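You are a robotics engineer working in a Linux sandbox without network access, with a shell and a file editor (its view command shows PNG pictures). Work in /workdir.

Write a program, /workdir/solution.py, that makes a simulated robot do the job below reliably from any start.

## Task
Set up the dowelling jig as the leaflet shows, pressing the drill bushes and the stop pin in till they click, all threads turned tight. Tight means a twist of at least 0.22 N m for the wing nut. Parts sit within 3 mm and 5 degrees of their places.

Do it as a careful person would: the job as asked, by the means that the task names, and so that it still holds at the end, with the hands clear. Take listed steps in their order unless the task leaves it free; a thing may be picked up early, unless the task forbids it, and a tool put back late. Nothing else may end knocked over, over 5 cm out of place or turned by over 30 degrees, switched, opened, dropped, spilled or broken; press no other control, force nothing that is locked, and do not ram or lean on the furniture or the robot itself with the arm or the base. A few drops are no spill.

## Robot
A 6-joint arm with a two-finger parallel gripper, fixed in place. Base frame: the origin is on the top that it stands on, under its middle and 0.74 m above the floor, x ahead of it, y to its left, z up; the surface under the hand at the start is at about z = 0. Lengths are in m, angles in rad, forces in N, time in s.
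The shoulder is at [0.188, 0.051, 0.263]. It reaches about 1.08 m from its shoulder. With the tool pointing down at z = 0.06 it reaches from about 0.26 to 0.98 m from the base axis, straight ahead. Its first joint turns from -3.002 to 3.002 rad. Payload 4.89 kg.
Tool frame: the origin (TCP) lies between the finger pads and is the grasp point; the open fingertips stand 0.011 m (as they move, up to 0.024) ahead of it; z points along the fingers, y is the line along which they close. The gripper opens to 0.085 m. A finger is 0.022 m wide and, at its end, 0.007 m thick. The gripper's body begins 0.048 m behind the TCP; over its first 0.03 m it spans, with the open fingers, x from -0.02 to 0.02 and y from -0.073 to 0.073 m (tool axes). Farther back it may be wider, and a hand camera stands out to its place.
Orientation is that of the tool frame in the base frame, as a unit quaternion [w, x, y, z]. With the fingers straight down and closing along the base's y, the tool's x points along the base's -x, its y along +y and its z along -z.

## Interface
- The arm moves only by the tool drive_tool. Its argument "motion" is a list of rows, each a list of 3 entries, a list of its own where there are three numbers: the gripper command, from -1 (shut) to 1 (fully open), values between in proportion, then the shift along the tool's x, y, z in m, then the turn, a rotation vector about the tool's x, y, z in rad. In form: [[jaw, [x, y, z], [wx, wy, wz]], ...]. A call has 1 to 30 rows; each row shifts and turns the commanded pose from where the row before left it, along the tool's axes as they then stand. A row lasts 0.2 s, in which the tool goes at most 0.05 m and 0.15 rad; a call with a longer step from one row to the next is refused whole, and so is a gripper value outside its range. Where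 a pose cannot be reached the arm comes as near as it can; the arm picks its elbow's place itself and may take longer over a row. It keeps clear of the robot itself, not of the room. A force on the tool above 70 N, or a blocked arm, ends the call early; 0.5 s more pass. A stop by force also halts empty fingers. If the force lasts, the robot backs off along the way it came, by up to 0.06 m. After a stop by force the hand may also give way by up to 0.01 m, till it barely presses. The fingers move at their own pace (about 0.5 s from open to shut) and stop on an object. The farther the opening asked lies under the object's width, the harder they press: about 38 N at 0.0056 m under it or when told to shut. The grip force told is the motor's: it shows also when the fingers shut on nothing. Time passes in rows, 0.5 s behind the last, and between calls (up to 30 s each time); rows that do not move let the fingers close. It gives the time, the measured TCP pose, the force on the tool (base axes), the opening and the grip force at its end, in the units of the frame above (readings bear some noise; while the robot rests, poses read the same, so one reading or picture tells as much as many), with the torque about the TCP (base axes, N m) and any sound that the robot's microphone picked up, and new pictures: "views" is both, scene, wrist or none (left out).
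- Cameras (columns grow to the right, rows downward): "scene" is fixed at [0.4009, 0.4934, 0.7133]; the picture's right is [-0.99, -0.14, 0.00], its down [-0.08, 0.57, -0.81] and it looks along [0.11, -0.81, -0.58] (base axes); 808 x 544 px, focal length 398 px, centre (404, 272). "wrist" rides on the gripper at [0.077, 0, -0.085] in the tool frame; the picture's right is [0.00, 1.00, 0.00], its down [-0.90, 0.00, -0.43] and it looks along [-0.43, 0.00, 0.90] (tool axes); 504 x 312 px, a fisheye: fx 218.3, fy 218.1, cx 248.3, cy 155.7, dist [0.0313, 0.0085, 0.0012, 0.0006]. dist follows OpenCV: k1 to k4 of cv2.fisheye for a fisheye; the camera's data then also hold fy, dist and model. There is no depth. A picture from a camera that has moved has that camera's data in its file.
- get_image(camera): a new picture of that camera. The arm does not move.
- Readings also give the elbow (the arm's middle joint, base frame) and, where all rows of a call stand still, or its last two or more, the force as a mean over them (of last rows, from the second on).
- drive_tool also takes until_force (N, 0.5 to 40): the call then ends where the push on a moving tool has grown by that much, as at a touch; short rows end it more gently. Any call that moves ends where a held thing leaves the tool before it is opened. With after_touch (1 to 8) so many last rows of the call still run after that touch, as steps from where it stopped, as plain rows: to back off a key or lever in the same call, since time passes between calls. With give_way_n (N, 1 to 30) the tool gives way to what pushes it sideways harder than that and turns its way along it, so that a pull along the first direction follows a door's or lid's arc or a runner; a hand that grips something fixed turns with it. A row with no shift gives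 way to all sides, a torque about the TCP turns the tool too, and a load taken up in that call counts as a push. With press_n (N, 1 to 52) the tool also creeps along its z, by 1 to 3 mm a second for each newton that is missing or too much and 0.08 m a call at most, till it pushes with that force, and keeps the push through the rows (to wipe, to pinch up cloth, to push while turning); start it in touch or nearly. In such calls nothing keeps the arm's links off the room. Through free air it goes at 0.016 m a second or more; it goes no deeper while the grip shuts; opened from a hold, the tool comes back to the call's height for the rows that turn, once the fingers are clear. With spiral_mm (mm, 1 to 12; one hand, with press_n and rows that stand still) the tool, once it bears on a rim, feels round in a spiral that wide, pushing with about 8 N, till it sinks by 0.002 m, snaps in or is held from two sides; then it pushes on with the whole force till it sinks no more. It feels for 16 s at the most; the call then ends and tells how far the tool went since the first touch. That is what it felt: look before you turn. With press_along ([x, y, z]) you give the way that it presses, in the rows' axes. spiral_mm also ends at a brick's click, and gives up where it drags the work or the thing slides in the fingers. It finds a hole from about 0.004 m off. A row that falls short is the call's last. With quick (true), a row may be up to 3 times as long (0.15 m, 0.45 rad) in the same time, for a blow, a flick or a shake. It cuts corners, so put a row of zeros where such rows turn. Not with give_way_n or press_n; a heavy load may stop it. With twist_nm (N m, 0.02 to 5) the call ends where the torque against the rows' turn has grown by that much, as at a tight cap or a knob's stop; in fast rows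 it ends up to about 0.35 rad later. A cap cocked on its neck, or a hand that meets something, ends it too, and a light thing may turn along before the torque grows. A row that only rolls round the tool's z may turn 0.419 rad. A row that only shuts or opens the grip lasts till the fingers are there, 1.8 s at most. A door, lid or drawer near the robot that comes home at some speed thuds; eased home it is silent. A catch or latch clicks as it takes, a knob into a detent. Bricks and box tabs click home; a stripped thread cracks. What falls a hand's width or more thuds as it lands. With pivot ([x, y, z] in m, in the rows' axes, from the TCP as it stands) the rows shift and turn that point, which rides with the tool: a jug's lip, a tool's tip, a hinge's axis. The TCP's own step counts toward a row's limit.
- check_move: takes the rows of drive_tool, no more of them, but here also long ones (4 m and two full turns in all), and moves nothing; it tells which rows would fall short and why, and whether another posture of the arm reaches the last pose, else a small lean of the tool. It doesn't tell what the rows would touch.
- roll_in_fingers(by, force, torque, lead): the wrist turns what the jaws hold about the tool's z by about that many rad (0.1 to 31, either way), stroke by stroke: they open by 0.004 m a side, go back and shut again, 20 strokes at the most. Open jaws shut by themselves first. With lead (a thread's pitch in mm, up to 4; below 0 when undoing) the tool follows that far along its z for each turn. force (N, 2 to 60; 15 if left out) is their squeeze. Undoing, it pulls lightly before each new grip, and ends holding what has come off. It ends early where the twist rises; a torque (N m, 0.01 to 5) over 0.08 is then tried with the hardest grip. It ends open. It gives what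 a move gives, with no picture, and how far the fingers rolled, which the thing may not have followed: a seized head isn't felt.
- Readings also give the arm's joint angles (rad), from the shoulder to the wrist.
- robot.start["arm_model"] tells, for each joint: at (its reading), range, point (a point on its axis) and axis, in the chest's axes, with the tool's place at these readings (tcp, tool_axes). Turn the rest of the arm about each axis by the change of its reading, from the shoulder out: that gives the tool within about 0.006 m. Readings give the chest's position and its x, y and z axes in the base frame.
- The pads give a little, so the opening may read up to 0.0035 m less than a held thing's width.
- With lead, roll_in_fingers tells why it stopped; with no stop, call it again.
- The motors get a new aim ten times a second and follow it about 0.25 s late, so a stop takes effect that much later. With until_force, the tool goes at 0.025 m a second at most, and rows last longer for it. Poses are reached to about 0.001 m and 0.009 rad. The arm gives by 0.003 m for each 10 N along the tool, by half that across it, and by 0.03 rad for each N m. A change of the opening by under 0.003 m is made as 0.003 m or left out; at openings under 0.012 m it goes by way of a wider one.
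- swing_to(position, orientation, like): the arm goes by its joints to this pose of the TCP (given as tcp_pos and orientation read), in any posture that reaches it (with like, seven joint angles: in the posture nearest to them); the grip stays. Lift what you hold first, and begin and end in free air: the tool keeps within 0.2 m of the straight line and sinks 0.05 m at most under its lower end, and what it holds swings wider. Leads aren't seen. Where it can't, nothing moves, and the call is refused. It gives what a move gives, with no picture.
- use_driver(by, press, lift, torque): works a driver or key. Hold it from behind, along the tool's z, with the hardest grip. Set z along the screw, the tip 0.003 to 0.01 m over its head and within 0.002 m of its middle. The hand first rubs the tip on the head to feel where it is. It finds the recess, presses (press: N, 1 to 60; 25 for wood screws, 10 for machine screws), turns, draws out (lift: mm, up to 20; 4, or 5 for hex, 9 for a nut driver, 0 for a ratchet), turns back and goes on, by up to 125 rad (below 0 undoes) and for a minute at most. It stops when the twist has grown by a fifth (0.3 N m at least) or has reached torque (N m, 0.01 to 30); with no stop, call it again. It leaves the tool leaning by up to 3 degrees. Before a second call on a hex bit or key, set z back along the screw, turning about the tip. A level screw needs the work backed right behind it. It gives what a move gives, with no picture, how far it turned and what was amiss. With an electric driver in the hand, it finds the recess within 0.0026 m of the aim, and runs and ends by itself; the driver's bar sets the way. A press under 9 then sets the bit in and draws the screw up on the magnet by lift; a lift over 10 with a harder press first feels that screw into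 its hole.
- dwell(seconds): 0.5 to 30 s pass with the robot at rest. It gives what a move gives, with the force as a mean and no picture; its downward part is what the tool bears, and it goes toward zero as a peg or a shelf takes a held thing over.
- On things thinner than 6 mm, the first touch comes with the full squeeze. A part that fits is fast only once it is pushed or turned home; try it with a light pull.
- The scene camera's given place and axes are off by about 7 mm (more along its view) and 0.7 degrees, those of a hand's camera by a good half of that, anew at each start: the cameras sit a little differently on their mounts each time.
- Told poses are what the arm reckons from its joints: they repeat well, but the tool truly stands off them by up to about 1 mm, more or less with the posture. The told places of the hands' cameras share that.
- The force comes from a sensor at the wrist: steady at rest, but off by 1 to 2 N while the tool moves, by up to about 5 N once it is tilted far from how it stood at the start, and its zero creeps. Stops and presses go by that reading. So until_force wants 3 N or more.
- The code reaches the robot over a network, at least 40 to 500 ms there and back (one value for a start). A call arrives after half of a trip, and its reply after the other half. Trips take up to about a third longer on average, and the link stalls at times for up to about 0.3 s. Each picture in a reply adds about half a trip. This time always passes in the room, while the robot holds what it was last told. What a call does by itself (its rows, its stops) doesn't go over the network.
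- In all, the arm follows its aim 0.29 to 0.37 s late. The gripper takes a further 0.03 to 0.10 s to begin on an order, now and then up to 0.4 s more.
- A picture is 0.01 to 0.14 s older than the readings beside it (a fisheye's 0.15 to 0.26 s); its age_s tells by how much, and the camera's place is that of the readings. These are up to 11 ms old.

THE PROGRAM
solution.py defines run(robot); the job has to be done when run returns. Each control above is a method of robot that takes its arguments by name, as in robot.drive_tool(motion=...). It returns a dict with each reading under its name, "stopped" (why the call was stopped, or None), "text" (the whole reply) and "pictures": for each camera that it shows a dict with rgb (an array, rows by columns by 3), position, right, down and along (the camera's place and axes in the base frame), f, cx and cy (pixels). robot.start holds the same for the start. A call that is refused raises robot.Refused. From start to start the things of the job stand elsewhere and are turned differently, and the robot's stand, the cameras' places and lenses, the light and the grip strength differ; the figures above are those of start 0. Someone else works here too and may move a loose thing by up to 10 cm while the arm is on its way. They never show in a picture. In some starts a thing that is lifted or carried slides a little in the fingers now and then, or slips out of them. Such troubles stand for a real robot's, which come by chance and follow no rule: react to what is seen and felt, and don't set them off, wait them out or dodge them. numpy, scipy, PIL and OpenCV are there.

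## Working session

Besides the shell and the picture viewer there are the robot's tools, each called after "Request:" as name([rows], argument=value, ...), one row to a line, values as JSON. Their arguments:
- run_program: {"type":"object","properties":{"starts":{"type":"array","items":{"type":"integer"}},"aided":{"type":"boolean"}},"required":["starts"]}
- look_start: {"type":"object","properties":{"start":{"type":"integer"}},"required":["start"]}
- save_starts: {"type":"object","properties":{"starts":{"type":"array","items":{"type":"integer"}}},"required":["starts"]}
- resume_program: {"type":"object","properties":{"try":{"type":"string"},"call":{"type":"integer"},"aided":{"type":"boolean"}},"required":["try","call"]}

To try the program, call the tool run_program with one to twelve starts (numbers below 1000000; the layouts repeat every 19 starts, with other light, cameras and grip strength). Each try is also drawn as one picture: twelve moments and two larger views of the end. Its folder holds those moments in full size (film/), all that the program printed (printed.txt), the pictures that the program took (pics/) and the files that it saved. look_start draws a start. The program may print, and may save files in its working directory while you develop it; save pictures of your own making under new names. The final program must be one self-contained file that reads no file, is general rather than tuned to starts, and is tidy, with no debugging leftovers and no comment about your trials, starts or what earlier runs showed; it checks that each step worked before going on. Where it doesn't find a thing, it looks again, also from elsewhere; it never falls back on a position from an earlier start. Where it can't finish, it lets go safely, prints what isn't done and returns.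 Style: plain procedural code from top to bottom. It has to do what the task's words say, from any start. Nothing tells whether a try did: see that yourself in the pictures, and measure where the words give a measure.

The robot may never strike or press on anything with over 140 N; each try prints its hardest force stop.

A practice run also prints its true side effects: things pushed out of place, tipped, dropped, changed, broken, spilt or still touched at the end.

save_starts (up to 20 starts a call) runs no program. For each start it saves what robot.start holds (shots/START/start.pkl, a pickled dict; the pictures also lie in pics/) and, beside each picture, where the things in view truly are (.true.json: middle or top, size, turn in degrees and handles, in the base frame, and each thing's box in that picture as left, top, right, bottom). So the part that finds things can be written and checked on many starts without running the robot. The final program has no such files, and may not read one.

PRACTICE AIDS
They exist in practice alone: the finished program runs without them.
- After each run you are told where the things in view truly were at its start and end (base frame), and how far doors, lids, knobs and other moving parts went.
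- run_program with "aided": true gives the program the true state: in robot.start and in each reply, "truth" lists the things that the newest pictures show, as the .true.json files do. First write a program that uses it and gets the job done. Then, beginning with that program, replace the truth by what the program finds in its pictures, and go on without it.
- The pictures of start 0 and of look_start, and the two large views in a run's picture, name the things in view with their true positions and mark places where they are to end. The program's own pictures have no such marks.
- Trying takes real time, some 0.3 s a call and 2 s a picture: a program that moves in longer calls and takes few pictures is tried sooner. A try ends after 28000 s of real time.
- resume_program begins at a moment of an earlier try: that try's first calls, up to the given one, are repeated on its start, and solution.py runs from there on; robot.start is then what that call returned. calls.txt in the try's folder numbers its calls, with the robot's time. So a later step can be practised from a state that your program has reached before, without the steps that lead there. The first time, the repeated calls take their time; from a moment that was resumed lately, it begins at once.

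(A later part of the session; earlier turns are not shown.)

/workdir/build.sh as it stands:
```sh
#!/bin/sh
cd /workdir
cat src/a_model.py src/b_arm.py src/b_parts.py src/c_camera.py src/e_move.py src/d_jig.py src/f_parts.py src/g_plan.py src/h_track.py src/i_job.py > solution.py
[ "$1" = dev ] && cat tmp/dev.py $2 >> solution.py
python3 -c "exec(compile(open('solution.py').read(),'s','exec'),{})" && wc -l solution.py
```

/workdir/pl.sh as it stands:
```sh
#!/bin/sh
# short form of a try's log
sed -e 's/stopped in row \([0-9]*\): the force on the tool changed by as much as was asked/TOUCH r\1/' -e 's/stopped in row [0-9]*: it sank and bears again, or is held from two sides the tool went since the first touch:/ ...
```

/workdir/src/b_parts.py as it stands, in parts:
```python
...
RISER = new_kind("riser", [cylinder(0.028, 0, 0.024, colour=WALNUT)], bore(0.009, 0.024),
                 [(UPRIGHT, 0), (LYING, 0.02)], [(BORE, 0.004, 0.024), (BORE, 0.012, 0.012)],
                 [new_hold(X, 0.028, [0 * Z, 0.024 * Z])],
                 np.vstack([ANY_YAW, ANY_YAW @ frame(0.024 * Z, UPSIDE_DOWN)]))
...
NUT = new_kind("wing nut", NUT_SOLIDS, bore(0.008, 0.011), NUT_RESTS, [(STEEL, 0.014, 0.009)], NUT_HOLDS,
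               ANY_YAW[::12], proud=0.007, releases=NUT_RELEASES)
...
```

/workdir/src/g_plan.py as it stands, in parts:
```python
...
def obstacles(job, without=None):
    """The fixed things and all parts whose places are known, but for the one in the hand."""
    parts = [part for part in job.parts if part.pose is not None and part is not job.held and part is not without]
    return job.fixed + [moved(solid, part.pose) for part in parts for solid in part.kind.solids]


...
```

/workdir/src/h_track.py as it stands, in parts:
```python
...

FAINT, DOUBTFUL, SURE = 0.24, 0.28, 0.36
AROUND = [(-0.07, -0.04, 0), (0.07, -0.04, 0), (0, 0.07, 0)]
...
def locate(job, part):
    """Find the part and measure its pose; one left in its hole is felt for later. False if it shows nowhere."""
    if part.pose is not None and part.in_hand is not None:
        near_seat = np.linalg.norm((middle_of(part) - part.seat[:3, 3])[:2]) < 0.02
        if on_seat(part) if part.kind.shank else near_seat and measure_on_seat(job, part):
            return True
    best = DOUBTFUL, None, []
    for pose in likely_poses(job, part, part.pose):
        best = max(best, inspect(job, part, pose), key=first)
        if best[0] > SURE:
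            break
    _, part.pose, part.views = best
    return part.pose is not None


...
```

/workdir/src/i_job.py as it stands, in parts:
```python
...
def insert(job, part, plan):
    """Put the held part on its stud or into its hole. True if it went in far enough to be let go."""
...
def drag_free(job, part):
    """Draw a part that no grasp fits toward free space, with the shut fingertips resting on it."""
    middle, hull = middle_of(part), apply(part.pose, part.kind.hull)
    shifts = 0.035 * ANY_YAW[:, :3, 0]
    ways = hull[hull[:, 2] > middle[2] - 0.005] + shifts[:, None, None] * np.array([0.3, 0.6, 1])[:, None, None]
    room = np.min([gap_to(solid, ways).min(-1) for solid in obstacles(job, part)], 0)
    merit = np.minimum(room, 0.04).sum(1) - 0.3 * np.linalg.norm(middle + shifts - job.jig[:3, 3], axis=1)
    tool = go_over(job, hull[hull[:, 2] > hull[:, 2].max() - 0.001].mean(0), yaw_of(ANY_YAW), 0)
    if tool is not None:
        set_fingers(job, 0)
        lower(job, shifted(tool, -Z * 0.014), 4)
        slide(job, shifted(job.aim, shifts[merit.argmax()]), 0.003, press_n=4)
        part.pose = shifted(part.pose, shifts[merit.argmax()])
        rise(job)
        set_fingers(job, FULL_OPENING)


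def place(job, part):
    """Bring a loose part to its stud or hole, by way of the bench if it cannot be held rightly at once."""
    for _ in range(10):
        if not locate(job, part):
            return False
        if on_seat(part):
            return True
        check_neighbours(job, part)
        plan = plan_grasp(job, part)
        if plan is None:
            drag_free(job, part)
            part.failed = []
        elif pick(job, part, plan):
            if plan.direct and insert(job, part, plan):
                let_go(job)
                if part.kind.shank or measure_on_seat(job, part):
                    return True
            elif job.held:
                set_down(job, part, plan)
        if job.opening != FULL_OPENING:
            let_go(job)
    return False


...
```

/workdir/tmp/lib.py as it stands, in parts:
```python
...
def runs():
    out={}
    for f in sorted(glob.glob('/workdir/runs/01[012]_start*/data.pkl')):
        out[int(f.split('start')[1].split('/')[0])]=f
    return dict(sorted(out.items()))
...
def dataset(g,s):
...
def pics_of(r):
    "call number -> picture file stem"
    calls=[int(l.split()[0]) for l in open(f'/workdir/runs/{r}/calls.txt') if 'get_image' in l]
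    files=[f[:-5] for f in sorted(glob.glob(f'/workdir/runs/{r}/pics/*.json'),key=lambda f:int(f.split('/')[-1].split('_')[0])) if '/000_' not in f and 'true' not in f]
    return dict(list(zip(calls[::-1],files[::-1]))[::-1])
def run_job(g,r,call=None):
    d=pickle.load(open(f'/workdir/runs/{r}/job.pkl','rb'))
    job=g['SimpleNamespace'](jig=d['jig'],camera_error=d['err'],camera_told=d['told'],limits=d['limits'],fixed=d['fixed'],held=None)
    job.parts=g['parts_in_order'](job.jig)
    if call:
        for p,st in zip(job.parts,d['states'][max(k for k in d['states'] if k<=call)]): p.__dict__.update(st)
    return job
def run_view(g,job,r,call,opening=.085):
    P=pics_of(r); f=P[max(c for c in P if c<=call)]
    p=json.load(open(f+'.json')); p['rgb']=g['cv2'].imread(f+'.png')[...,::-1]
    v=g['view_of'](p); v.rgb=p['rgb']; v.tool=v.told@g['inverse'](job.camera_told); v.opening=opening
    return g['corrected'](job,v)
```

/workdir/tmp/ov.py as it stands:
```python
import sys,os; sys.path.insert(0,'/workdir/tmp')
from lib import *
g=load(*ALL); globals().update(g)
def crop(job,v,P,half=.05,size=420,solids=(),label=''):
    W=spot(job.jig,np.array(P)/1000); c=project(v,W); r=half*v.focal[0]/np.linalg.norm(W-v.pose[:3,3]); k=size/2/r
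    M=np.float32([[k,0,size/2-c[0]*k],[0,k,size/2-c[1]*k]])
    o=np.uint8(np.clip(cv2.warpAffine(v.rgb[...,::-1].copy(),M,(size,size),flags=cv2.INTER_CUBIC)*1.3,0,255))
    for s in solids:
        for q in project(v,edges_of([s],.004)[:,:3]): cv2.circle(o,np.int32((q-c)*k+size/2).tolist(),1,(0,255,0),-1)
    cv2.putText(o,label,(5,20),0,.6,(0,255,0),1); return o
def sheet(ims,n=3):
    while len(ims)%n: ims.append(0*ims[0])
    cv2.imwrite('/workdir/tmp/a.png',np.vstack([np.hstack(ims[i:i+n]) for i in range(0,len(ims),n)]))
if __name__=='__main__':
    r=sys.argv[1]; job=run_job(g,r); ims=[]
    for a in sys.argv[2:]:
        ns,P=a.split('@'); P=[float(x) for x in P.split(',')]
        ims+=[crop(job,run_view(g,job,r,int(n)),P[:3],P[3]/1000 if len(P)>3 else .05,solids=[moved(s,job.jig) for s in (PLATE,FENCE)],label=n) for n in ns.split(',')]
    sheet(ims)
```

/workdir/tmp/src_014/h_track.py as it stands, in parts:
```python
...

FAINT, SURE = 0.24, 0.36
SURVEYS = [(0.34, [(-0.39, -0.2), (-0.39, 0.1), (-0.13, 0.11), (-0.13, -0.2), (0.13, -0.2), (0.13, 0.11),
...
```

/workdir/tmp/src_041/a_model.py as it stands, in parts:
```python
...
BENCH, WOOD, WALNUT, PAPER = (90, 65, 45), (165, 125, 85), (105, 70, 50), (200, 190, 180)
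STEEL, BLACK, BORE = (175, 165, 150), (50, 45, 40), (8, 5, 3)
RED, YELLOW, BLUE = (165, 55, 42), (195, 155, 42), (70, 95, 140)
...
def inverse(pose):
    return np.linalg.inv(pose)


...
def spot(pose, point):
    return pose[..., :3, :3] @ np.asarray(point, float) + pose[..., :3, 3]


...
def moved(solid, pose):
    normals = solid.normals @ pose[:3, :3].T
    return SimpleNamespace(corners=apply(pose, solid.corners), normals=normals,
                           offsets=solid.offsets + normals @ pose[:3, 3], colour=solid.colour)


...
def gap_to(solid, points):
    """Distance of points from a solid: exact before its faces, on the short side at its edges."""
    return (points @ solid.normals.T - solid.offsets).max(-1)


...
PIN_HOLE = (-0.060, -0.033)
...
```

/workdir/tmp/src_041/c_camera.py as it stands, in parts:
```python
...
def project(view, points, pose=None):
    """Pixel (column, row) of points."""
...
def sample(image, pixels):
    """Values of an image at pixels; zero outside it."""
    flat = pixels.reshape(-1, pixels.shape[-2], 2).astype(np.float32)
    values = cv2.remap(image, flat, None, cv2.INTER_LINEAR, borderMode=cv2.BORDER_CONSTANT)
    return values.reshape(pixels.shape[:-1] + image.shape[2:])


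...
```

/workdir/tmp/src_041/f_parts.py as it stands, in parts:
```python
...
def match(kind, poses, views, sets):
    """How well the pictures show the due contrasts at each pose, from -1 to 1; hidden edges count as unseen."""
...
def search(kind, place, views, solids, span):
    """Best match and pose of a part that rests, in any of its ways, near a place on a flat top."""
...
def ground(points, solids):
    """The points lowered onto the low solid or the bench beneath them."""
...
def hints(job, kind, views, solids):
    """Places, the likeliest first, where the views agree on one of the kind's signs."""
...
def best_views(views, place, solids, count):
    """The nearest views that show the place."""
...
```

```bash
cd /workdir && cat tmp/t_fit.py | head -30; sed -n 12,38p tmp/lib.py
```

```text
import os; os.environ['OMP_NUM_THREADS']='1'; os.environ['OPENBLAS_NUM_THREADS']='1'
import sys; sys.path.insert(0,'tmp')
from lib import *
g=load('a_model.py','b_arm.py','c_camera.py','d_jig.py','e_move.py','f_parts.py'); globals().update(g)
np.set_printoptions(precision=2,suppress=True,linewidth=200)
rng=np.random.default_rng(0)
res={}
for s in [int(x) for x in sys.argv[1:]] or runs():
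    d,job,views,truth=dataset(g,s)
    for k,(kind,pose) in truth.items():
        vs=[views[i] for kk,i in d['close'] if kk==k]
        if not vs: continue
        others=[moved(x,p) for kk,(kd,p) in truth.items() if kk!=k and kd is BAR for x in kd.solids]
        c=spot(pose,kind.middle); t=time.time()
        place=c*(1,1,0)+np.r_[rng.uniform(-.005,.005,2),0]
        f=search(kind,place,vs,job.fixed+others,.01)
        sc,p=f[0]; e=(spot(p,kind.middle)-c)*1000
        ax=0 if kind is BAR else 2
        ang=np.degrees(np.arccos(np.clip(p[:3,ax]@pose[:3,ax],-1,1)))
        t1=time.time()-t
        sc2,p2=refine(kind,p,vs,job.fixed+others,in_air(kind,.001)); e2=(spot(p2,kind.middle)-c)*1000
        ang2=np.degrees(np.arccos(np.clip(p2[:3,ax]@pose[:3,ax],-1,1)))
        res.setdefault(kind.name,[]).append(np.r_[sc,f[1][0],np.hypot(*e[:2]),ang,sc2,np.hypot(*e2[:2]),e2[2],ang2,t1])
        if np.linalg.norm(e)>1.3 or ang>3 or sc<.45: print(s,kind.name,np.array([x[0] for x in f]),e,round(ang,1))
for k,a in res.items():
    a=np.array(a); print(k,'\n med',np.median(a,0),'\n min',a.min(0),'\n max',a.max(0))
def truth_pose(g,t):
    np=g['np']; n=t['name']
    kind=g['RISER'] if 'riser' in n else g['BAR'] if 'bar' in n else g['NUT'] if 'nut' in n else g['PIN'] if 'pin' in n else [k for k in g['BUSH_KINDS'] if k.name.split()[0] in n][0] if 'bush' in n else None
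    if kind is None: return None,None
    a=np.radians(t['yaw']); Z=g['Z']
    if t['tilt']<45: R=g['about'](Z,a)
    elif kind is g['NUT']: R=g['about'](Z,a)@g['LYING']
    else: R=g['about'](Z,a-np.pi/2)@g['LYING']
    return kind,g['frame'](np.array(t['centre'])-R@kind.middle,R)
def dataset(g,s):
    np=g['np']; d=pickle.load(open(runs()[s],'rb'))
    job=g['SimpleNamespace'](camera_error=d['err'],camera_told=d['told'],jig=d['jig'],leaflet=d['leaflet'],limits=d['limits'],held=None,parts=[])
    job.block=job.jig@g['frame']((.26,-.0285,0))
    box=g['box']; moved=g['moved']
    job.fixed=[moved(x,job.jig) for x in [g['PLATE'],g['FENCE']]+g['STUDS']+[box(-1.5, 1.5, 0.41, 1, 0, 1.5), box(-1.5, 1.5, 0.28, 1, 0.42, 0.72)]]+[moved(g['BLOCK'],job.block),moved(g['LEAFLET'],job.leaflet)]
    views=[]
    for p,w in d['pics']:
        v=g['view_of'](p); v.tool=v.told@g['inverse'](d['told']); v.opening=w; v.rgb=np.asarray(p['rgb']); views.append(g['corrected'](job,v))
    truth={k:truth_pose(g,t) for k,t in d['truth'].items()}
    truth={k:v for k,v in truth.items() if v[0] is not None}
    return d,job,views,truth
ALL=['a_model.py','b_arm.py','b_parts.py','c_camera.py','d_jig.py','e_move.py','f_parts.py','g_plan.py','h_track.py','i_job.py']
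def pics_of(r):
    "call number -> picture file stem"
    calls=[int(l.split()[0]) for l in open(f'/workdir/runs/{r}/calls.txt') if 'get_image' in l]
    files=[f[:-5] for f in sorted(glob.glob(f'/workdir/runs/{r}/pics/*.json'),key=lambda f:int(f.split('/')[-1].split('_')[0])) if '/000_' not in f and 'true' not in f]
    return dict(list(zip(calls[::-1],files[::-1]))[::-1])
```

```bash
cd /workdir && cat > tmp/t_col.py <<'E'
import os; os.environ['OMP_NUM_THREADS']='1'; os.environ['OPENBLAS_NUM_THREADS']='1'
import sys; sys.path.insert(0,'tmp')
from ov import *
np.set_printoptions(precision=2,suppress=True,linewidth=200)
cols=[(105,70,50),(92,60,43),(85,54,39),(75,47,34),(95,58,42)]
def tst(place,vs,solids,c=None):
    out=[]
    for col in cols:
        RISER.solids[0].colour=col
        s,p=search(RISER,place,vs,solids,.012); out.append((s,0 if c is None or p is None else 1000*np.linalg.norm(spot(p,RISER.middle)-c)))
    return np.array(out).T
for r,lo,hi,P in (('043_start7616',204,219,(53.2,158,14)),('043_start7600',190,206,(-159.4,145.7,14)),('043_start7600',206,216,(-158.2,145.3,14)),('043_start7600',262,272,(-370.4,-20.8,14)),('043_start7600',389,404,(-183.8,165.3,14)),('043_start7600',499,514,(-183.8,165.3,14))):
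    job=run_job(g,r); vs=[run_view(g,job,r,c) for c in pics_of(r) if lo<c<hi]; c=spot(job.jig,np.array(P)/1000)
    print(r,lo,*tst(c*(1,1,0),vs,job.fixed,c),'false',np.max([tst(c*(1,1,0)+d,vs,job.fixed)[0] for d in ((.06,0,0),(-.06,0,0))],0),flush=True)
res=[]
for s in runs():
    d,job,views,truth=dataset(g,s)
    for k,(kind,pose) in truth.items():
        vs=[views[i] for kk,i in d['close'] if kk==k][:2]
        if vs and kind is RISER:
            c=spot(pose,kind.middle); res.append(tst(c*(1,1,0)+(.003,.002,0),vs,job.fixed,c))
res=np.array(res); print('med',np.median(res,0),'\nmin',res.min(0),'\nmax',res.max(0))
E
cat > tmp/t_d.py <<'E'
import os; os.environ['OMP_NUM_THREADS']='1'; os.environ['OPENBLAS_NUM_THREADS']='1'
import sys; sys.path.insert(0,'tmp')
from ov import *
np.set_printoptions(precision=0,suppress=True,linewidth=200)
for r,call,lo,hi,P,i in (('043_start7614',273,284,299,(-33,-7),3),('043_start7614',273,319,359,(-33,-7),3),('043_start7608',276,287,302,(-109,-14.5),3),('043_start7608',276,441,456,(-60,-10),3)):
    job=run_job(g,r,call); part=job.parts[i]; part.in_hand=np.eye(4); part.pose=None; solids=obstacles(job,part)
    views=[run_view(g,job,r,c) for c in pics_of(r) if lo<c<hi]
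    for sg in [(STEEL,.014,.009),(BLACK,.014,.009),(BLACK,.02,.009),(BLUE,.014,.009),(BLUE,.02,.009)]:
        NUT.signs=[sg]; hs=hints(job,NUT,views,solids); d=[np.linalg.norm(spot(inverse(job.jig),h)[:2]*1000-P) for h in hs]; k=int(np.argmin(d))
        print(r,lo,sg,'rank',k,'of',len(hs),'off %.0f'%d[k],'score %.2f'%search(NUT,hs[k],best_views(views,hs[k],solids,3),solids,.018)[0])
E
python3 tmp/t_d.py > tmp/p1.txt & python3 tmp/t_col.py; wait; cat tmp/p1.txt
```

```text
043_start7616 204 [0.27 0.26 0.24 0.22 0.27] [0.84 0.96 1.04 1.07 0.99] false [0.09 0.09 0.08 0.08 0.08]
043_start7600 190 [0.28 0.26 0.25 0.23 0.28] [0.32 0.29 0.31 0.39 0.32] false [0.06 0.06 0.06 0.05 0.06]
043_start7600 206 [0.43 0.41 0.39 0.36 0.42] [0.39 0.46 0.45 0.55 0.49] false [0.09 0.1  0.09 0.09 0.09]
043_start7600 262 [0.38 0.39 0.39 0.36 0.41] [1.01 1.14 1.28 1.34 1.22] false [0.05 0.04 0.04 0.04 0.04]
043_start7600 389 [0.31 0.27 0.25 0.22 0.29] [0.42 0.23 0.16 0.17 0.19] false [0.02 0.02 0.02 0.01 0.02]
043_start7600 499 [0.33 0.32 0.32 0.29 0.34] [0.27 0.28 0.28 0.35 0.25] false [0.03 0.03 0.02 0.02 0.02]
med [[0.55 0.51 0.47 0.42 0.48]
 [0.59 0.63 0.71 0.78 0.67]] 
min [[0.46 0.39 0.33 0.26 0.35]
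 [0.13 0.15 0.14 0.09 0.14]] 
max [[0.63 0.61 0.57 0.53 0.58]
 [2.1  2.06 2.08 2.17 2.22]]
043_start7614 284 ((175, 165, 150), 0.014, 0.009) rank 136 of 173 off 6 score 0.15
043_start7614 284 ((50, 45, 40), 0.014, 0.009) rank 3 of 89 off 6 score 0.15
043_start7614 284 ((50, 45, 40), 0.02, 0.009) rank 2 of 63 off 4 score 0.13
043_start7614 284 ((70, 95, 140), 0.014, 0.009) rank 12 of 144 off 6 score 0.15
043_start7614 284 ((70, 95, 140), 0.02, 0.009) rank 23 of 101 off 4 score 0.13
043_start7614 319 ((175, 165, 150), 0.014, 0.009) rank 14 of 253 off 43 score 0.20
043_start7614 319 ((50, 45, 40), 0.014, 0.009) rank 3 of 118 off 6 score 0.14
043_start7614 319 ((50, 45, 40), 0.02, 0.009) rank 3 of 80 off 2 score 0.15
043_start7614 319 ((70, 95, 140), 0.014, 0.009) rank 14 of 205 off 2 score 0.15
043_start7614 319 ((70, 95, 140), 0.02, 0.009) rank 25 of 157 off 4 score 0.15
043_start7608 287 ((175, 165, 150), 0.014, 0.009) rank 2 of 121 off 15 score 0.53
043_start7608 287 ((50, 45, 40), 0.014, 0.009) rank 1 of 66 off 9 score 0.53
043_start7608 287 ((50, 45, 40), 0.02, 0.009) rank 1 of 48 off 6 score 0.53
043_start7608 287 ((70, 95, 140), 0.014, 0.009) rank 2 of 100 off 15 score 0.53
043_start7608 287 ((70, 95, 140), 0.02, 0.009) rank 3 of 69 off 11 score 0.53
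043_start7608 441 ((175, 165, 150), 0.014, 0.009) rank 4 of 130 off 14 score 0.47
043_start7608 441 ((50, 45, 40), 0.014, 0.009) rank 4 of 72 off 10 score 0.47
043_start7608 441 ((50, 45, 40), 0.02, 0.009) rank 3 of 46 off 8 score 0.47
043_start7608 441 ((70, 95, 140), 0.014, 0.009) rank 1 of 109 off 15 score 0.46
043_start7608 441 ((70, 95, 140), 0.02, 0.009) rank 2 of 77 off 11 score 0.47
```

```bash
cd /workdir && cat > tmp/t_col2.py <<'E'
import os; os.environ['OMP_NUM_THREADS']='1'; os.environ['OPENBLAS_NUM_THREADS']='1'
import sys,re; sys.path.insert(0,'tmp')
from ov import *
np.set_printoptions(precision=2,suppress=True,linewidth=200)
cols=[WOOD,(177,154,117),(200,172,130),(215,190,148),(235,205,160)]
cases=[('043_start7614',299,3,'wing nut',(-33,-7,26))]
for f in sorted(glob.glob('runs/043_*/log.txt')):
    r=f.split('/')[1]; seen=[]
    for l in open(f):
        m=re.match(r' *(\d+) +\d+s +inspect (.*) (0\.\d+) n(\d) J\[(.*?)\] tilt.*err \[(.*?)\]',l)
        if m:
            P=np.array(m[5].split(),float); e=np.array(m[6].split(),float)
            if abs(P[0])<175 and -75<P[1]<62 and np.linalg.norm(e)<5 and all(np.linalg.norm(P-q)>30 for q in seen): seen.append(P); cases.append((r,int(m[1]),int(m[4]),m[2],P))
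for r,call,n,name,P in cases[int(sys.argv[1])::2]:
    job=run_job(g,r,call-1); part=[p for p in job.parts if p.kind.name==name and not p.fitted][0]; part.pose=None; part.in_hand=None
    vs=[run_view(g,job,r,c) for c in [c for c in pics_of(r) if c<=call][-n:]]; out=[];fl=[]
    for col in cols:
        job.fixed[0].colour=col; solids=obstacles(job,part)
        out.append(search(part.kind,ground(spot(job.jig,np.array(P)/1000),solids),vs,solids,.012)[0])
        fl.append(search(part.kind,ground(spot(job.jig,PIN_HOLE+(0,)),solids),vs,solids,.012)[0])
    print(r,call,name,np.round(P),np.array(out),'at pin hole',np.array(fl),flush=True)
E
python3 tmp/t_col2.py 0 > tmp/p1.txt & python3 tmp/t_col2.py 1 > tmp/p2.txt; wait; sort -k3,3 tmp/p1.txt tmp/p2.txt
```

```text
043_start7607 1166 blue bush [58. 27. 80.] [0.43 0.43 0.43 0.43 0.43] at pin hole [0.18 0.17 0.17 0.17 0.17]
043_start7612 909 blue bush [79. 36. 80.] [0.42 0.42 0.42 0.41 0.41] at pin hole [0.14 0.16 0.16 0.12 0.12]
043_start7610 393 riser [52. 20. 32.] [0.52 0.52 0.5  0.49 0.48] at pin hole [0.17 0.12 0.12 0.12 0.12]
043_start7614 179 riser [75. 37. 30.] [0.57 0.6  0.58 0.57 0.56] at pin hole [0.2  0.18 0.18 0.18 0.18]
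043_start7616 122 riser [-138.    7.   32.] [0.47 0.49 0.47 0.45 0.44] at pin hole [0.14 0.12 0.13 0.12 0.12]
043_start7607 1253 stop pin [-59. -31.  25.] [0.28 0.32 0.31 0.31 0.3 ] at pin hole [0.28 0.32 0.31 0.31 0.3 ]
043_start7600 811 wing nut [26. 23. 76.] [0.39 0.38 0.38 0.37 0.37] at pin hole [0.13 0.2  0.2  0.21 0.21]
043_start7608 316 wing nut [-109.  -14.   27.] [0.43 0.42 0.38 0.32 0.29] at pin hole [0.1  0.16 0.16 0.18 0.15]
043_start7608 420 wing nut [-64. -11.  27.] [0.42 0.39 0.33 0.28 0.25] at pin hole [0.19 0.22 0.2  0.19 0.17]
043_start7608 565 wing nut [-28.  -6.  27.] [0.44 0.43 0.37 0.3  0.26] at pin hole [0.12 0.16 0.16 0.17 0.16]
043_start7610 919 wing nut [42. 55. 30.] [0.21 0.1  0.09 0.13 0.11] at pin hole [0.19 0.23 0.22 0.22 0.21]
043_start7614 299 wing nut [-33  -7  26] [0.15 0.2  0.2  0.23 0.22] at pin hole [0.12 0.15 0.15 0.17 0.17]
043_start7618 493 wing nut [-77. -16.  27.] [0.36 0.35 0.31 0.25 0.22] at pin hole [0.16 0.18 0.17 0.18 0.17]
043_start7607 935 yellow bush [88. 55. 34.] [0.31 0.31 0.3  0.3  0.3 ] at pin hole [0.15 0.13 0.13 0.17 0.17]
```

```bash
cd /workdir && cat > tmp/t_col3.py <<'E'
import sys,re; sys.path.insert(0,'tmp')
from ov import *
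np.set_printoptions(precision=2,suppress=True,linewidth=200)
cases=[('043_start7614',299,(-33,-7,26)),('043_start7608',316,(-109,-14,27)),('043_start7608',420,(-64,-11,27)),('043_start7618',493,(-77,-16,27))]
ims=[]
for r,call,P in cases:
    job=run_job(g,r,call-1); part=[p for p in job.parts if p.kind is NUT and not p.fitted][0]; part.pose=None
    vs=[run_view(g,job,r,c) for c in [c for c in pics_of(r) if c<=call][-3:]]
    print('plate rgb',[sample(v.rgb.astype(np.float32),project(v,spot(job.jig,(P[0]/1000+.0,-.05,.018))[None]))[0].round() for v in vs])
    for pc in (WOOD,(177,154,117)):
        job.fixed[0].colour=pc; solids=obstacles(job,part); out=[]; fl=[]
        for col in (STEEL,(135,122,108),(110,98,85),(90,78,65)):
            for s in NUT.solids: s.colour=col
            s,p=search(NUT,ground(spot(job.jig,np.array(P)/1000),solids),vs,solids,.012); out.append(s)
            fl.append(search(NUT,ground(spot(job.jig,PIN_HOLE+(0,)),solids),vs,solids,.012)[0])
        print(r,call,pc,np.array(out),np.array(fl))
    ims+=[crop(job,v,P,.04,280) for v in vs]+[crop(job,vs[0],P,.04,280,[moved(s,p) for s in NUT.solids])]
sheet(ims,4)
E
python3 tmp/t_col3.py
```

```text
plate rgb [array([208., 177., 128.], dtype=float32), array([241., 210., 157.], dtype=float32), array([255., 249., 191.], dtype=float32)]
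043_start7614 299 (165, 125, 85) [0.15 0.18 0.18 0.19] [0.12 0.11 0.12 0.14]
043_start7614 299 (177, 154, 117) [0.2  0.23 0.22 0.2 ] [0.15 0.18 0.18 0.17]
plate rgb [array([165., 139., 103.], dtype=float32), array([184., 157., 113.], dtype=float32), array([162., 136.,  97.], dtype=float32)]
043_start7608 316 (165, 125, 85) [0.43 0.39 0.32 0.23] [0.1  0.13 0.13 0.13]
043_start7608 316 (177, 154, 117) [0.42 0.28 0.21 0.16] [0.16 0.17 0.15 0.13]
plate rgb [array([225., 196., 150.], dtype=float32), array([223., 195., 151.], dtype=float32), array([225., 199., 153.], dtype=float32)]
043_start7608 420 (165, 125, 85) [0.42 0.34 0.25 0.18] [0.19 0.19 0.16 0.13]
043_start7608 420 (177, 154, 117) [0.39 0.24 0.17 0.17] [0.22 0.17 0.15 0.16]
plate rgb [array([198., 183., 154.], dtype=float32), array([177., 162., 134.], dtype=float32), array([188., 171., 141.], dtype=float32)]
043_start7618 493 (165, 125, 85) [0.36 0.31 0.24 0.17] [0.16 0.15 0.15 0.15]
043_start7618 493 (177, 154, 117) [0.35 0.22 0.15 0.15] [0.18 0.18 0.16 0.15]
```

View /workdir/tmp/a.png

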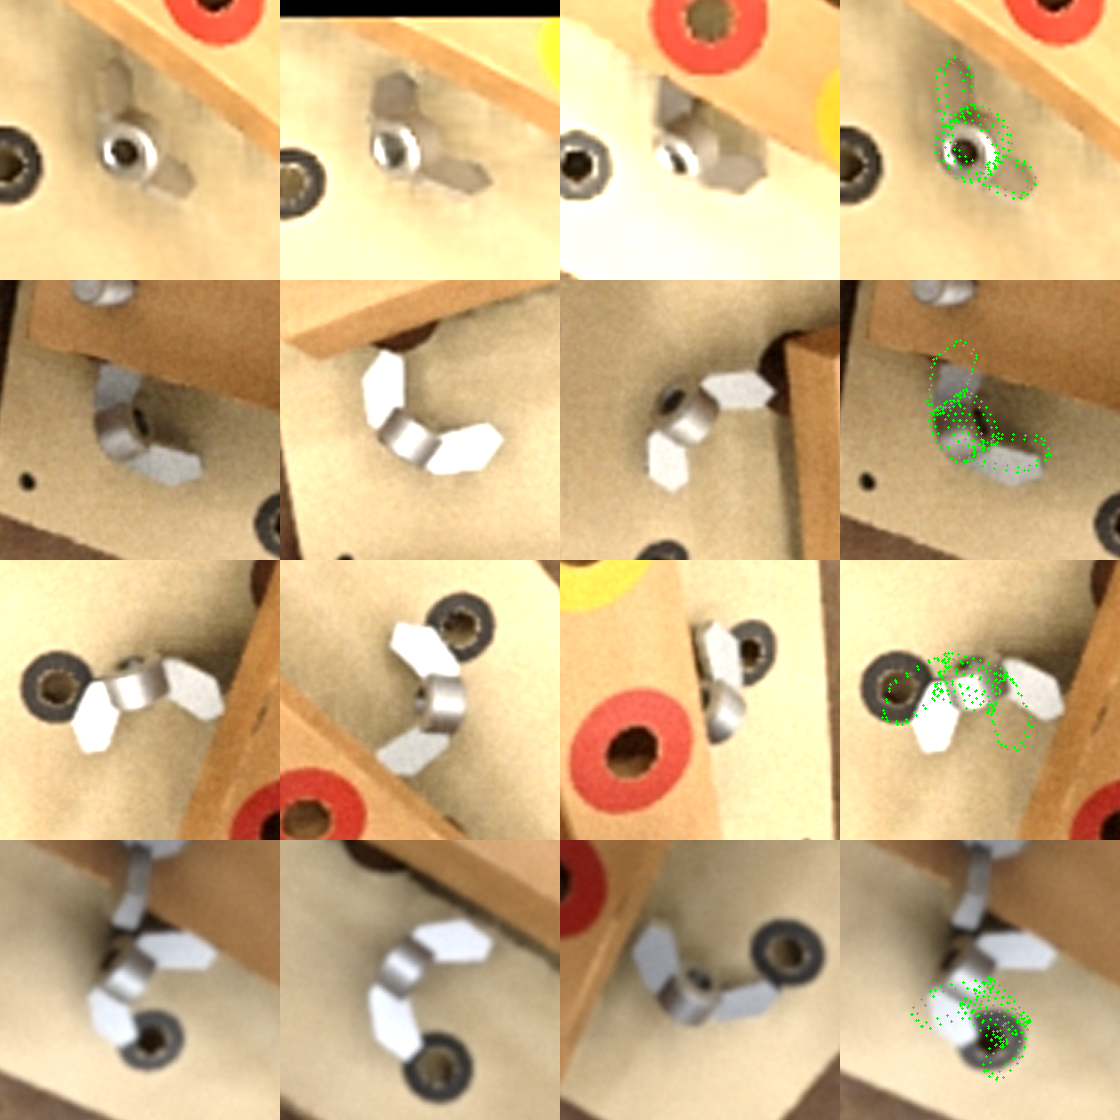

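```bash
cd /workdir && python3 - <<'E'
p='src/h_track.py'; s=open(p).read()
s=s.replace("FAINT, DOUBTFUL, SURE = 0.24, 0.28, 0.36","FAINT, SURE = 0.24, 0.36").replace("best = DOUBTFUL, None, []","best = FAINT, None, []")
open(p,'w').write(s)
p='src/i_job.py'; s=open(p).read()
s=s.replace('''    room = np.min([gap_to(solid, ways).min(-1) for solid in obstacles(job, part)], 0)
    merit = np.minimum(room, 0.04).sum(1) - 0.3 * np.linalg.norm(middle + shifts - job.jig[:3, 3], axis=1)
''','''    beside = [solid for solid in obstacles(job, part) if solid.corners[:, 2].max() > hull[:, 2].min() + 0.005]
    room = np.min([gap_to(solid, ways).min(-1) for solid in beside], 0)
    from_open_bench = np.linalg.norm(middle + shifts - spot(job.jig, (0, -0.12, 0)), axis=1)
    merit = np.minimum(room, 0.04).sum(1) - 0.3 * from_open_bench
''')
s=s.replace('''    for _ in range(10):
        if not locate''','''    for _ in range(14):
        if not locate''')
open(p,'w').write(s)
E
grep -n DOUBTFUL src/* tmp/dev.py; python3 mkres.py 043_start7608@358 043_start7616@175 tmp/x1.py
```

```text
1761 solution.py
043_start7608 557.7 states at [79, 107, 142, 177, 211, 246, 276, 328, 358, 382, 405, 430, 497, 550, 573, 588, 619, 670, 788, 817, 880, 911, 953, 978, 1037, 1115, 1143, 1188, 1218, 1274]
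043_start7616 294.4 states at [79, 112, 147, 178]
```

Request:
resume_program(try="043_start7608", call=358, aided=true)

```text
start 7608: the program ran to its end; ended at 853 s after 163 calls; force stops 0; side effects: none; picture: runs/044_start7608/film.png
truly, at the start (base frame, m): jig riser middle [0.394, 0.073, 0.012], turned 168.0 degrees; jig riser middle [0.295, -0.212, 0.012], turned 77.0 degrees; guide bar middle [0.439, -0.368, 0.011], turned -81.0 degrees; red drill bush middle [0.683, -0.348, 0.012], turned 19.0 degrees; yellow drill bush middle [0.792, -0.397, 0.02], turned -178.0 degrees; blue drill bush middle [0.724, -0.556, 0.016], turned -55.0 degrees; stop pin middle [0.746, -0.487, 0.009], turned 45.0 degrees; wing nut middle [0.246, -0.117, 0.009], turned 53.0 degrees; wing nut middle [0.407, -0.009, 0.009], turned -77.0 degrees; jig leaflet middle [0.738, 0.027, 0.133], turned -33.0 degrees; layout dye tin middle [0.721, 0.195, 0.568], turned -43.0 degrees; dry lube tin middle [0.603, 0.314, 0.603], turned -48.0 degrees
truly, at the end (base frame, m): jig riser middle [0.681, -0.253, 0.03], turned 175.0 degrees; jig riser middle [0.525, -0.097, 0.03], turned 123.0 degrees; guide bar middle [0.602, -0.174, 0.053], turned -45.0 degrees; red drill bush middle [0.683, -0.348, 0.012], turned 19.0 degrees; blue drill bush middle [0.724, -0.556, 0.016], turned -55.0 degrees; stop pin middle [0.746, -0.487, 0.009], turned 45.0 degrees; wing nut middle [0.246, -0.117, 0.009], turned 53.0 degrees; wing nut middle [0.525, -0.098, 0.082], turned -150.0 degrees; jig leaflet middle [0.738, 0.027, 0.133], turned -33.0 degrees
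True
real 609 s
```

```bash
cd /workdir && ./pl.sh 044_start7608 140 | grep -v " \. {"; for s in 5700 5704 5705 5708; do ./pl.sh 041_start$s 120 | grep -B3 -A4 "pick .* False" | grep -v " \. {" | head -18; echo; done; grep -h Tz runs/041_*/log.txt | grep -c . ; for f in runs/041_*/log.txt; do grep -B3 " tighten" $f | grep -o "Tz [-0-9.]*" | tr '\n' ' '; grep -c "snap" $f; done
```

```text
 370   569s   inspect wing nut 0.45 n2 J[-104.8  -12.    27. ] tilt 90 | err [0.1 0.4 0. ] tt 90 dyaw 1.1
 370   569s  plan_grasp wing nut direct False hold 5 tilt 60/90 open 5  
 382   586s  pick wing nut False J[-104.8  -12.    27. ] tilt 90 | err [0.1 0.4 0. ] tt 90 dyaw 0.6 sc 0.47
 398   604s   inspect wing nut 0.42 n3 J[-104.9  -11.6   27. ] tilt 90 | err [ 0.3  0.8 -0. ] tt 90 dyaw -1.5
 398   604s  plan_grasp wing nut None  
 406   628s  drag_free wing nut None J[-104.9  -46.6   27. ] tilt 90 | err [-14.5 -14.   -0. ] tt 90 dyaw -2.5 
 421   675s   inspect wing nut 0.38 n3 J[-104.3  -26.3   26.9] tilt 90 | err [ 0.3 -0.1 -0.1] tt 90 dyaw -0.4
 421   675s  plan_grasp wing nut direct False hold 5 tilt 13/90 open 12  
 436   728s  pick wing nut True J[-104.7  -26.5   87.4] tilt 90 | err [-3.1  1.1  0.4] tt 92 dyaw 5.7 sc 0.43
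 441   734s   carried True J[  29.7 -170.3   69.2] tilt 90 | err [-2.7  2.4  0.2] tt 90 dyaw 5.8
 446   742s  set_down wing nut None J[  29.9 -170.1    8.9] tilt 90 | err [-4.4  0.4 -0.1] tt 90 dyaw 7.8 
 461   764s   inspect wing nut 0.49 n3 J[  33.1 -167.     9. ] tilt 90 | err [ 0.1  0.3 -0. ] tt 90 dyaw 0.9
 461   764s  plan_grasp wing nut direct False hold 4 tilt 17/73 open 12  
 473   790s  pick wing nut True J[  32.8 -167.6   70. ] tilt 90 | err [ 0.4 -0.9  0. ] tt 90 dyaw 0.4 sc 0.48
 478   795s   carried True J[  59.8 -170.5   73.1] tilt 23 | err [-0.5 -0.   0.1] tt 23 dyaw -2.1
 483   803s  set_down wing nut None J[  60.  -170.5   14.1] tilt 23 | err [-0.4 -6.1  3.1] tt 0 dyaw -2.1 
 493   813s   inspect wing nut 0.50 n2 J[  56.7 -165.9   11. ] tilt 0 | err [ 0.5 -0.6  0. ] tt 0 dyaw 0.1
 493   813s  plan_grasp wing nut direct True hold 0 tilt 0/0 open 12  
 504   832s  pick wing nut True J[  56.5 -165.7   71.1] tilt 0 | err [ 0.6 -0.4  0.1] tt 0 dyaw 0.3 sc 0.51
 509   839s   carried True J[-110.1   24.1  105.6] tilt 0 | err [-0.2 -0.3 -0.4] tt 0 dyaw 0.1
 511   842s  insert wing nut True J[-109.8   23.9   82.6] tilt 0 | err [-0.1  0.3  0.6] tt 0 dyaw 0.1 
 521   853s  measure_on_seat wing nut True J[-109.8   23.6   82.5] tilt 0 | err [-0.3  0.2  0.5] tt 0 dyaw -0.4 sc 0.18
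 113   187s  > fit riser
 125   203s    inspect riser 0.51 n2 J[-188.9  136.2   12. ] tilt 0
 125   203s   plan_grasp riser direct True hold 0 tilt 0/0 open 12  
 138   227s   pick riser False J[-188.9  136.2   12. ] tilt 0 sc 0.53
 143   231s    inspect riser 0.00 n0 no pose
 158   244s    candidates riser 1  
 170   268s    inspect riser 0.49 n2 J[-167.5  185.4   12. ] tilt 0
 170   268s   plan_grasp riser direct True hold 0 tilt 15/15 open 12  
--
 653  1189s  > fit stop pin
 663  1202s    inspect stop pin 0.43 n2 J[ 76.9 105.1   9. ] tilt 90
 663  1202s   plan_grasp stop pin direct False hold 2 tilt 0/90 open 12  
 677  1229s   pick stop pin False J[ 76.8 105.    9. ] tilt 90 sc 0.4
 689  1243s    inspect stop pin 0.46 n2 J[ 74.2 111.6   9. ] tilt 90
 689  1243s   plan_grasp stop pin direct False hold 0 tilt 0/90 open 12  
 700  1261s   pick stop pin True J[ 74.4 112.2  68.7] tilt 90 sc 0.48

 116   175s  > fit riser
 126   184s    inspect riser 0.45 n2 J[-396.8   86.2   12. ] tilt 0
 126   184s   plan_grasp riser direct True hold 0 tilt 15/15 open 12  
 131   193s   pick riser False J[-396.8   86.2   12. ] tilt 0 sc 0.03
 136   196s    inspect riser 0.00 n0 no pose
 151   209s    candidates riser 9  
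 151   209s    inspect riser 0.00 n0 no pose
 161   224s    inspect riser 0.43 n2 J[-450.4   98.3   12. ] tilt 0

 160   262s    inspect guide bar 0.49 n2 J[ -45.2 -129.5   11. ] tilt 0
 160   262s   plan_grasp guide bar direct True hold 0 tilt 0/0 open 12  
 171   285s   pick guide bar False J[ -44.7 -129.5   70.9] tilt 0 sc 0.51
 184   304s    inspect guide bar 0.47 n2 J[ -43.9 -133.6   11. ] tilt 0
 184   304s   plan_grasp guide bar direct True hold 0 tilt 0/0 open 12  
 195   329s   pick guide bar True J[ -43.4 -133.1   70.8] tilt 0 sc 0.5
 201   338s    carried True held True
--
 500   950s    inspect yellow bush 0.52 n2 J[111.9 110.1  13. ] tilt 90
 500   950s   plan_grasp yellow bush direct False hold 6 tilt 15/90 open 12  
 511   972s   pick yellow bush False J[111.4 110.   71.6] tilt 90 sc 0.53
 524   990s    inspect yellow bush 0.00 n0 no pose
 539  1004s    candidates yellow bush 1  
 554  1024s    inspect yellow bush 0.50 n3 J[165.8 137.8  11.3] tilt 73
 554  1024s   plan_grasp yellow bush direct True hold 0 tilt 28/45 open 12  

 124   203s    inspect riser 0.44 n2 J[-323.4   53.3   12. ] tilt 0
 124   203s   plan_grasp riser direct True hold 0 tilt 0/0 open 12  
 135   222s   pick riser False J[-323.6   53.    71.8] tilt 0 sc 0.44
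 153   249s    inspect riser 0.28 n3 J[-338.9   43.1    8.5] tilt 67
 168   266s    candidates riser 4  
 168   266s    inspect riser 0.00 n0 no pose

649
Tz 0.16 Tz 0.5 Tz -0.01 Tz 0.25 Tz 0.58 Tz -0.02 4
Tz 0.58 Tz 0.92 Tz -0.01 Tz 0.38 Tz 0.39 Tz 0.01 4
Tz 0.56 Tz 0.65 Tz -0.02 Tz 0.37 Tz 0.41 Tz -0.02 4
Tz 0.4 Tz 0.42 Tz 0.01 Tz 0.4 Tz 0.44 Tz 0.02 4
Tz 0.55 Tz 0.64 Tz 0.0 Tz -0.04 Tz 0.54 Tz -0.01 4
Tz 0.37 Tz 0.39 Tz -0.01 Tz 0.38 Tz 0.38 Tz 0.0 4
Tz 0.18 Tz 0.36 Tz 0.45 Tz 0.61 Tz 0.78 Tz 0.01 4
Tz 0.49 Tz 0.7 Tz -0.02 Tz 0.09 Tz 0.46 Tz 0.01 4
Tz 0.38 Tz 0.43 Tz 0.01 Tz 0.7 Tz 0.9 Tz -0.01 4
Tz 0.56 Tz 0.66 Tz 0.01 Tz 0.29 Tz 0.62 Tz 0.04 4
Tz 0.38 Tz 0.41 Tz 0.0 Tz 0.4 Tz 0.42 Tz 0.01 0
Tz 0.15 Tz 0.74 Tz 0.01 Tz 0.42 Tz 0.64 Tz 0.02 4
```

```bash
cd /workdir && ./build.sh dev && rm -rf tmp/src_045 && cp -r src tmp/src_045
```

```text
1755 solution.py
```

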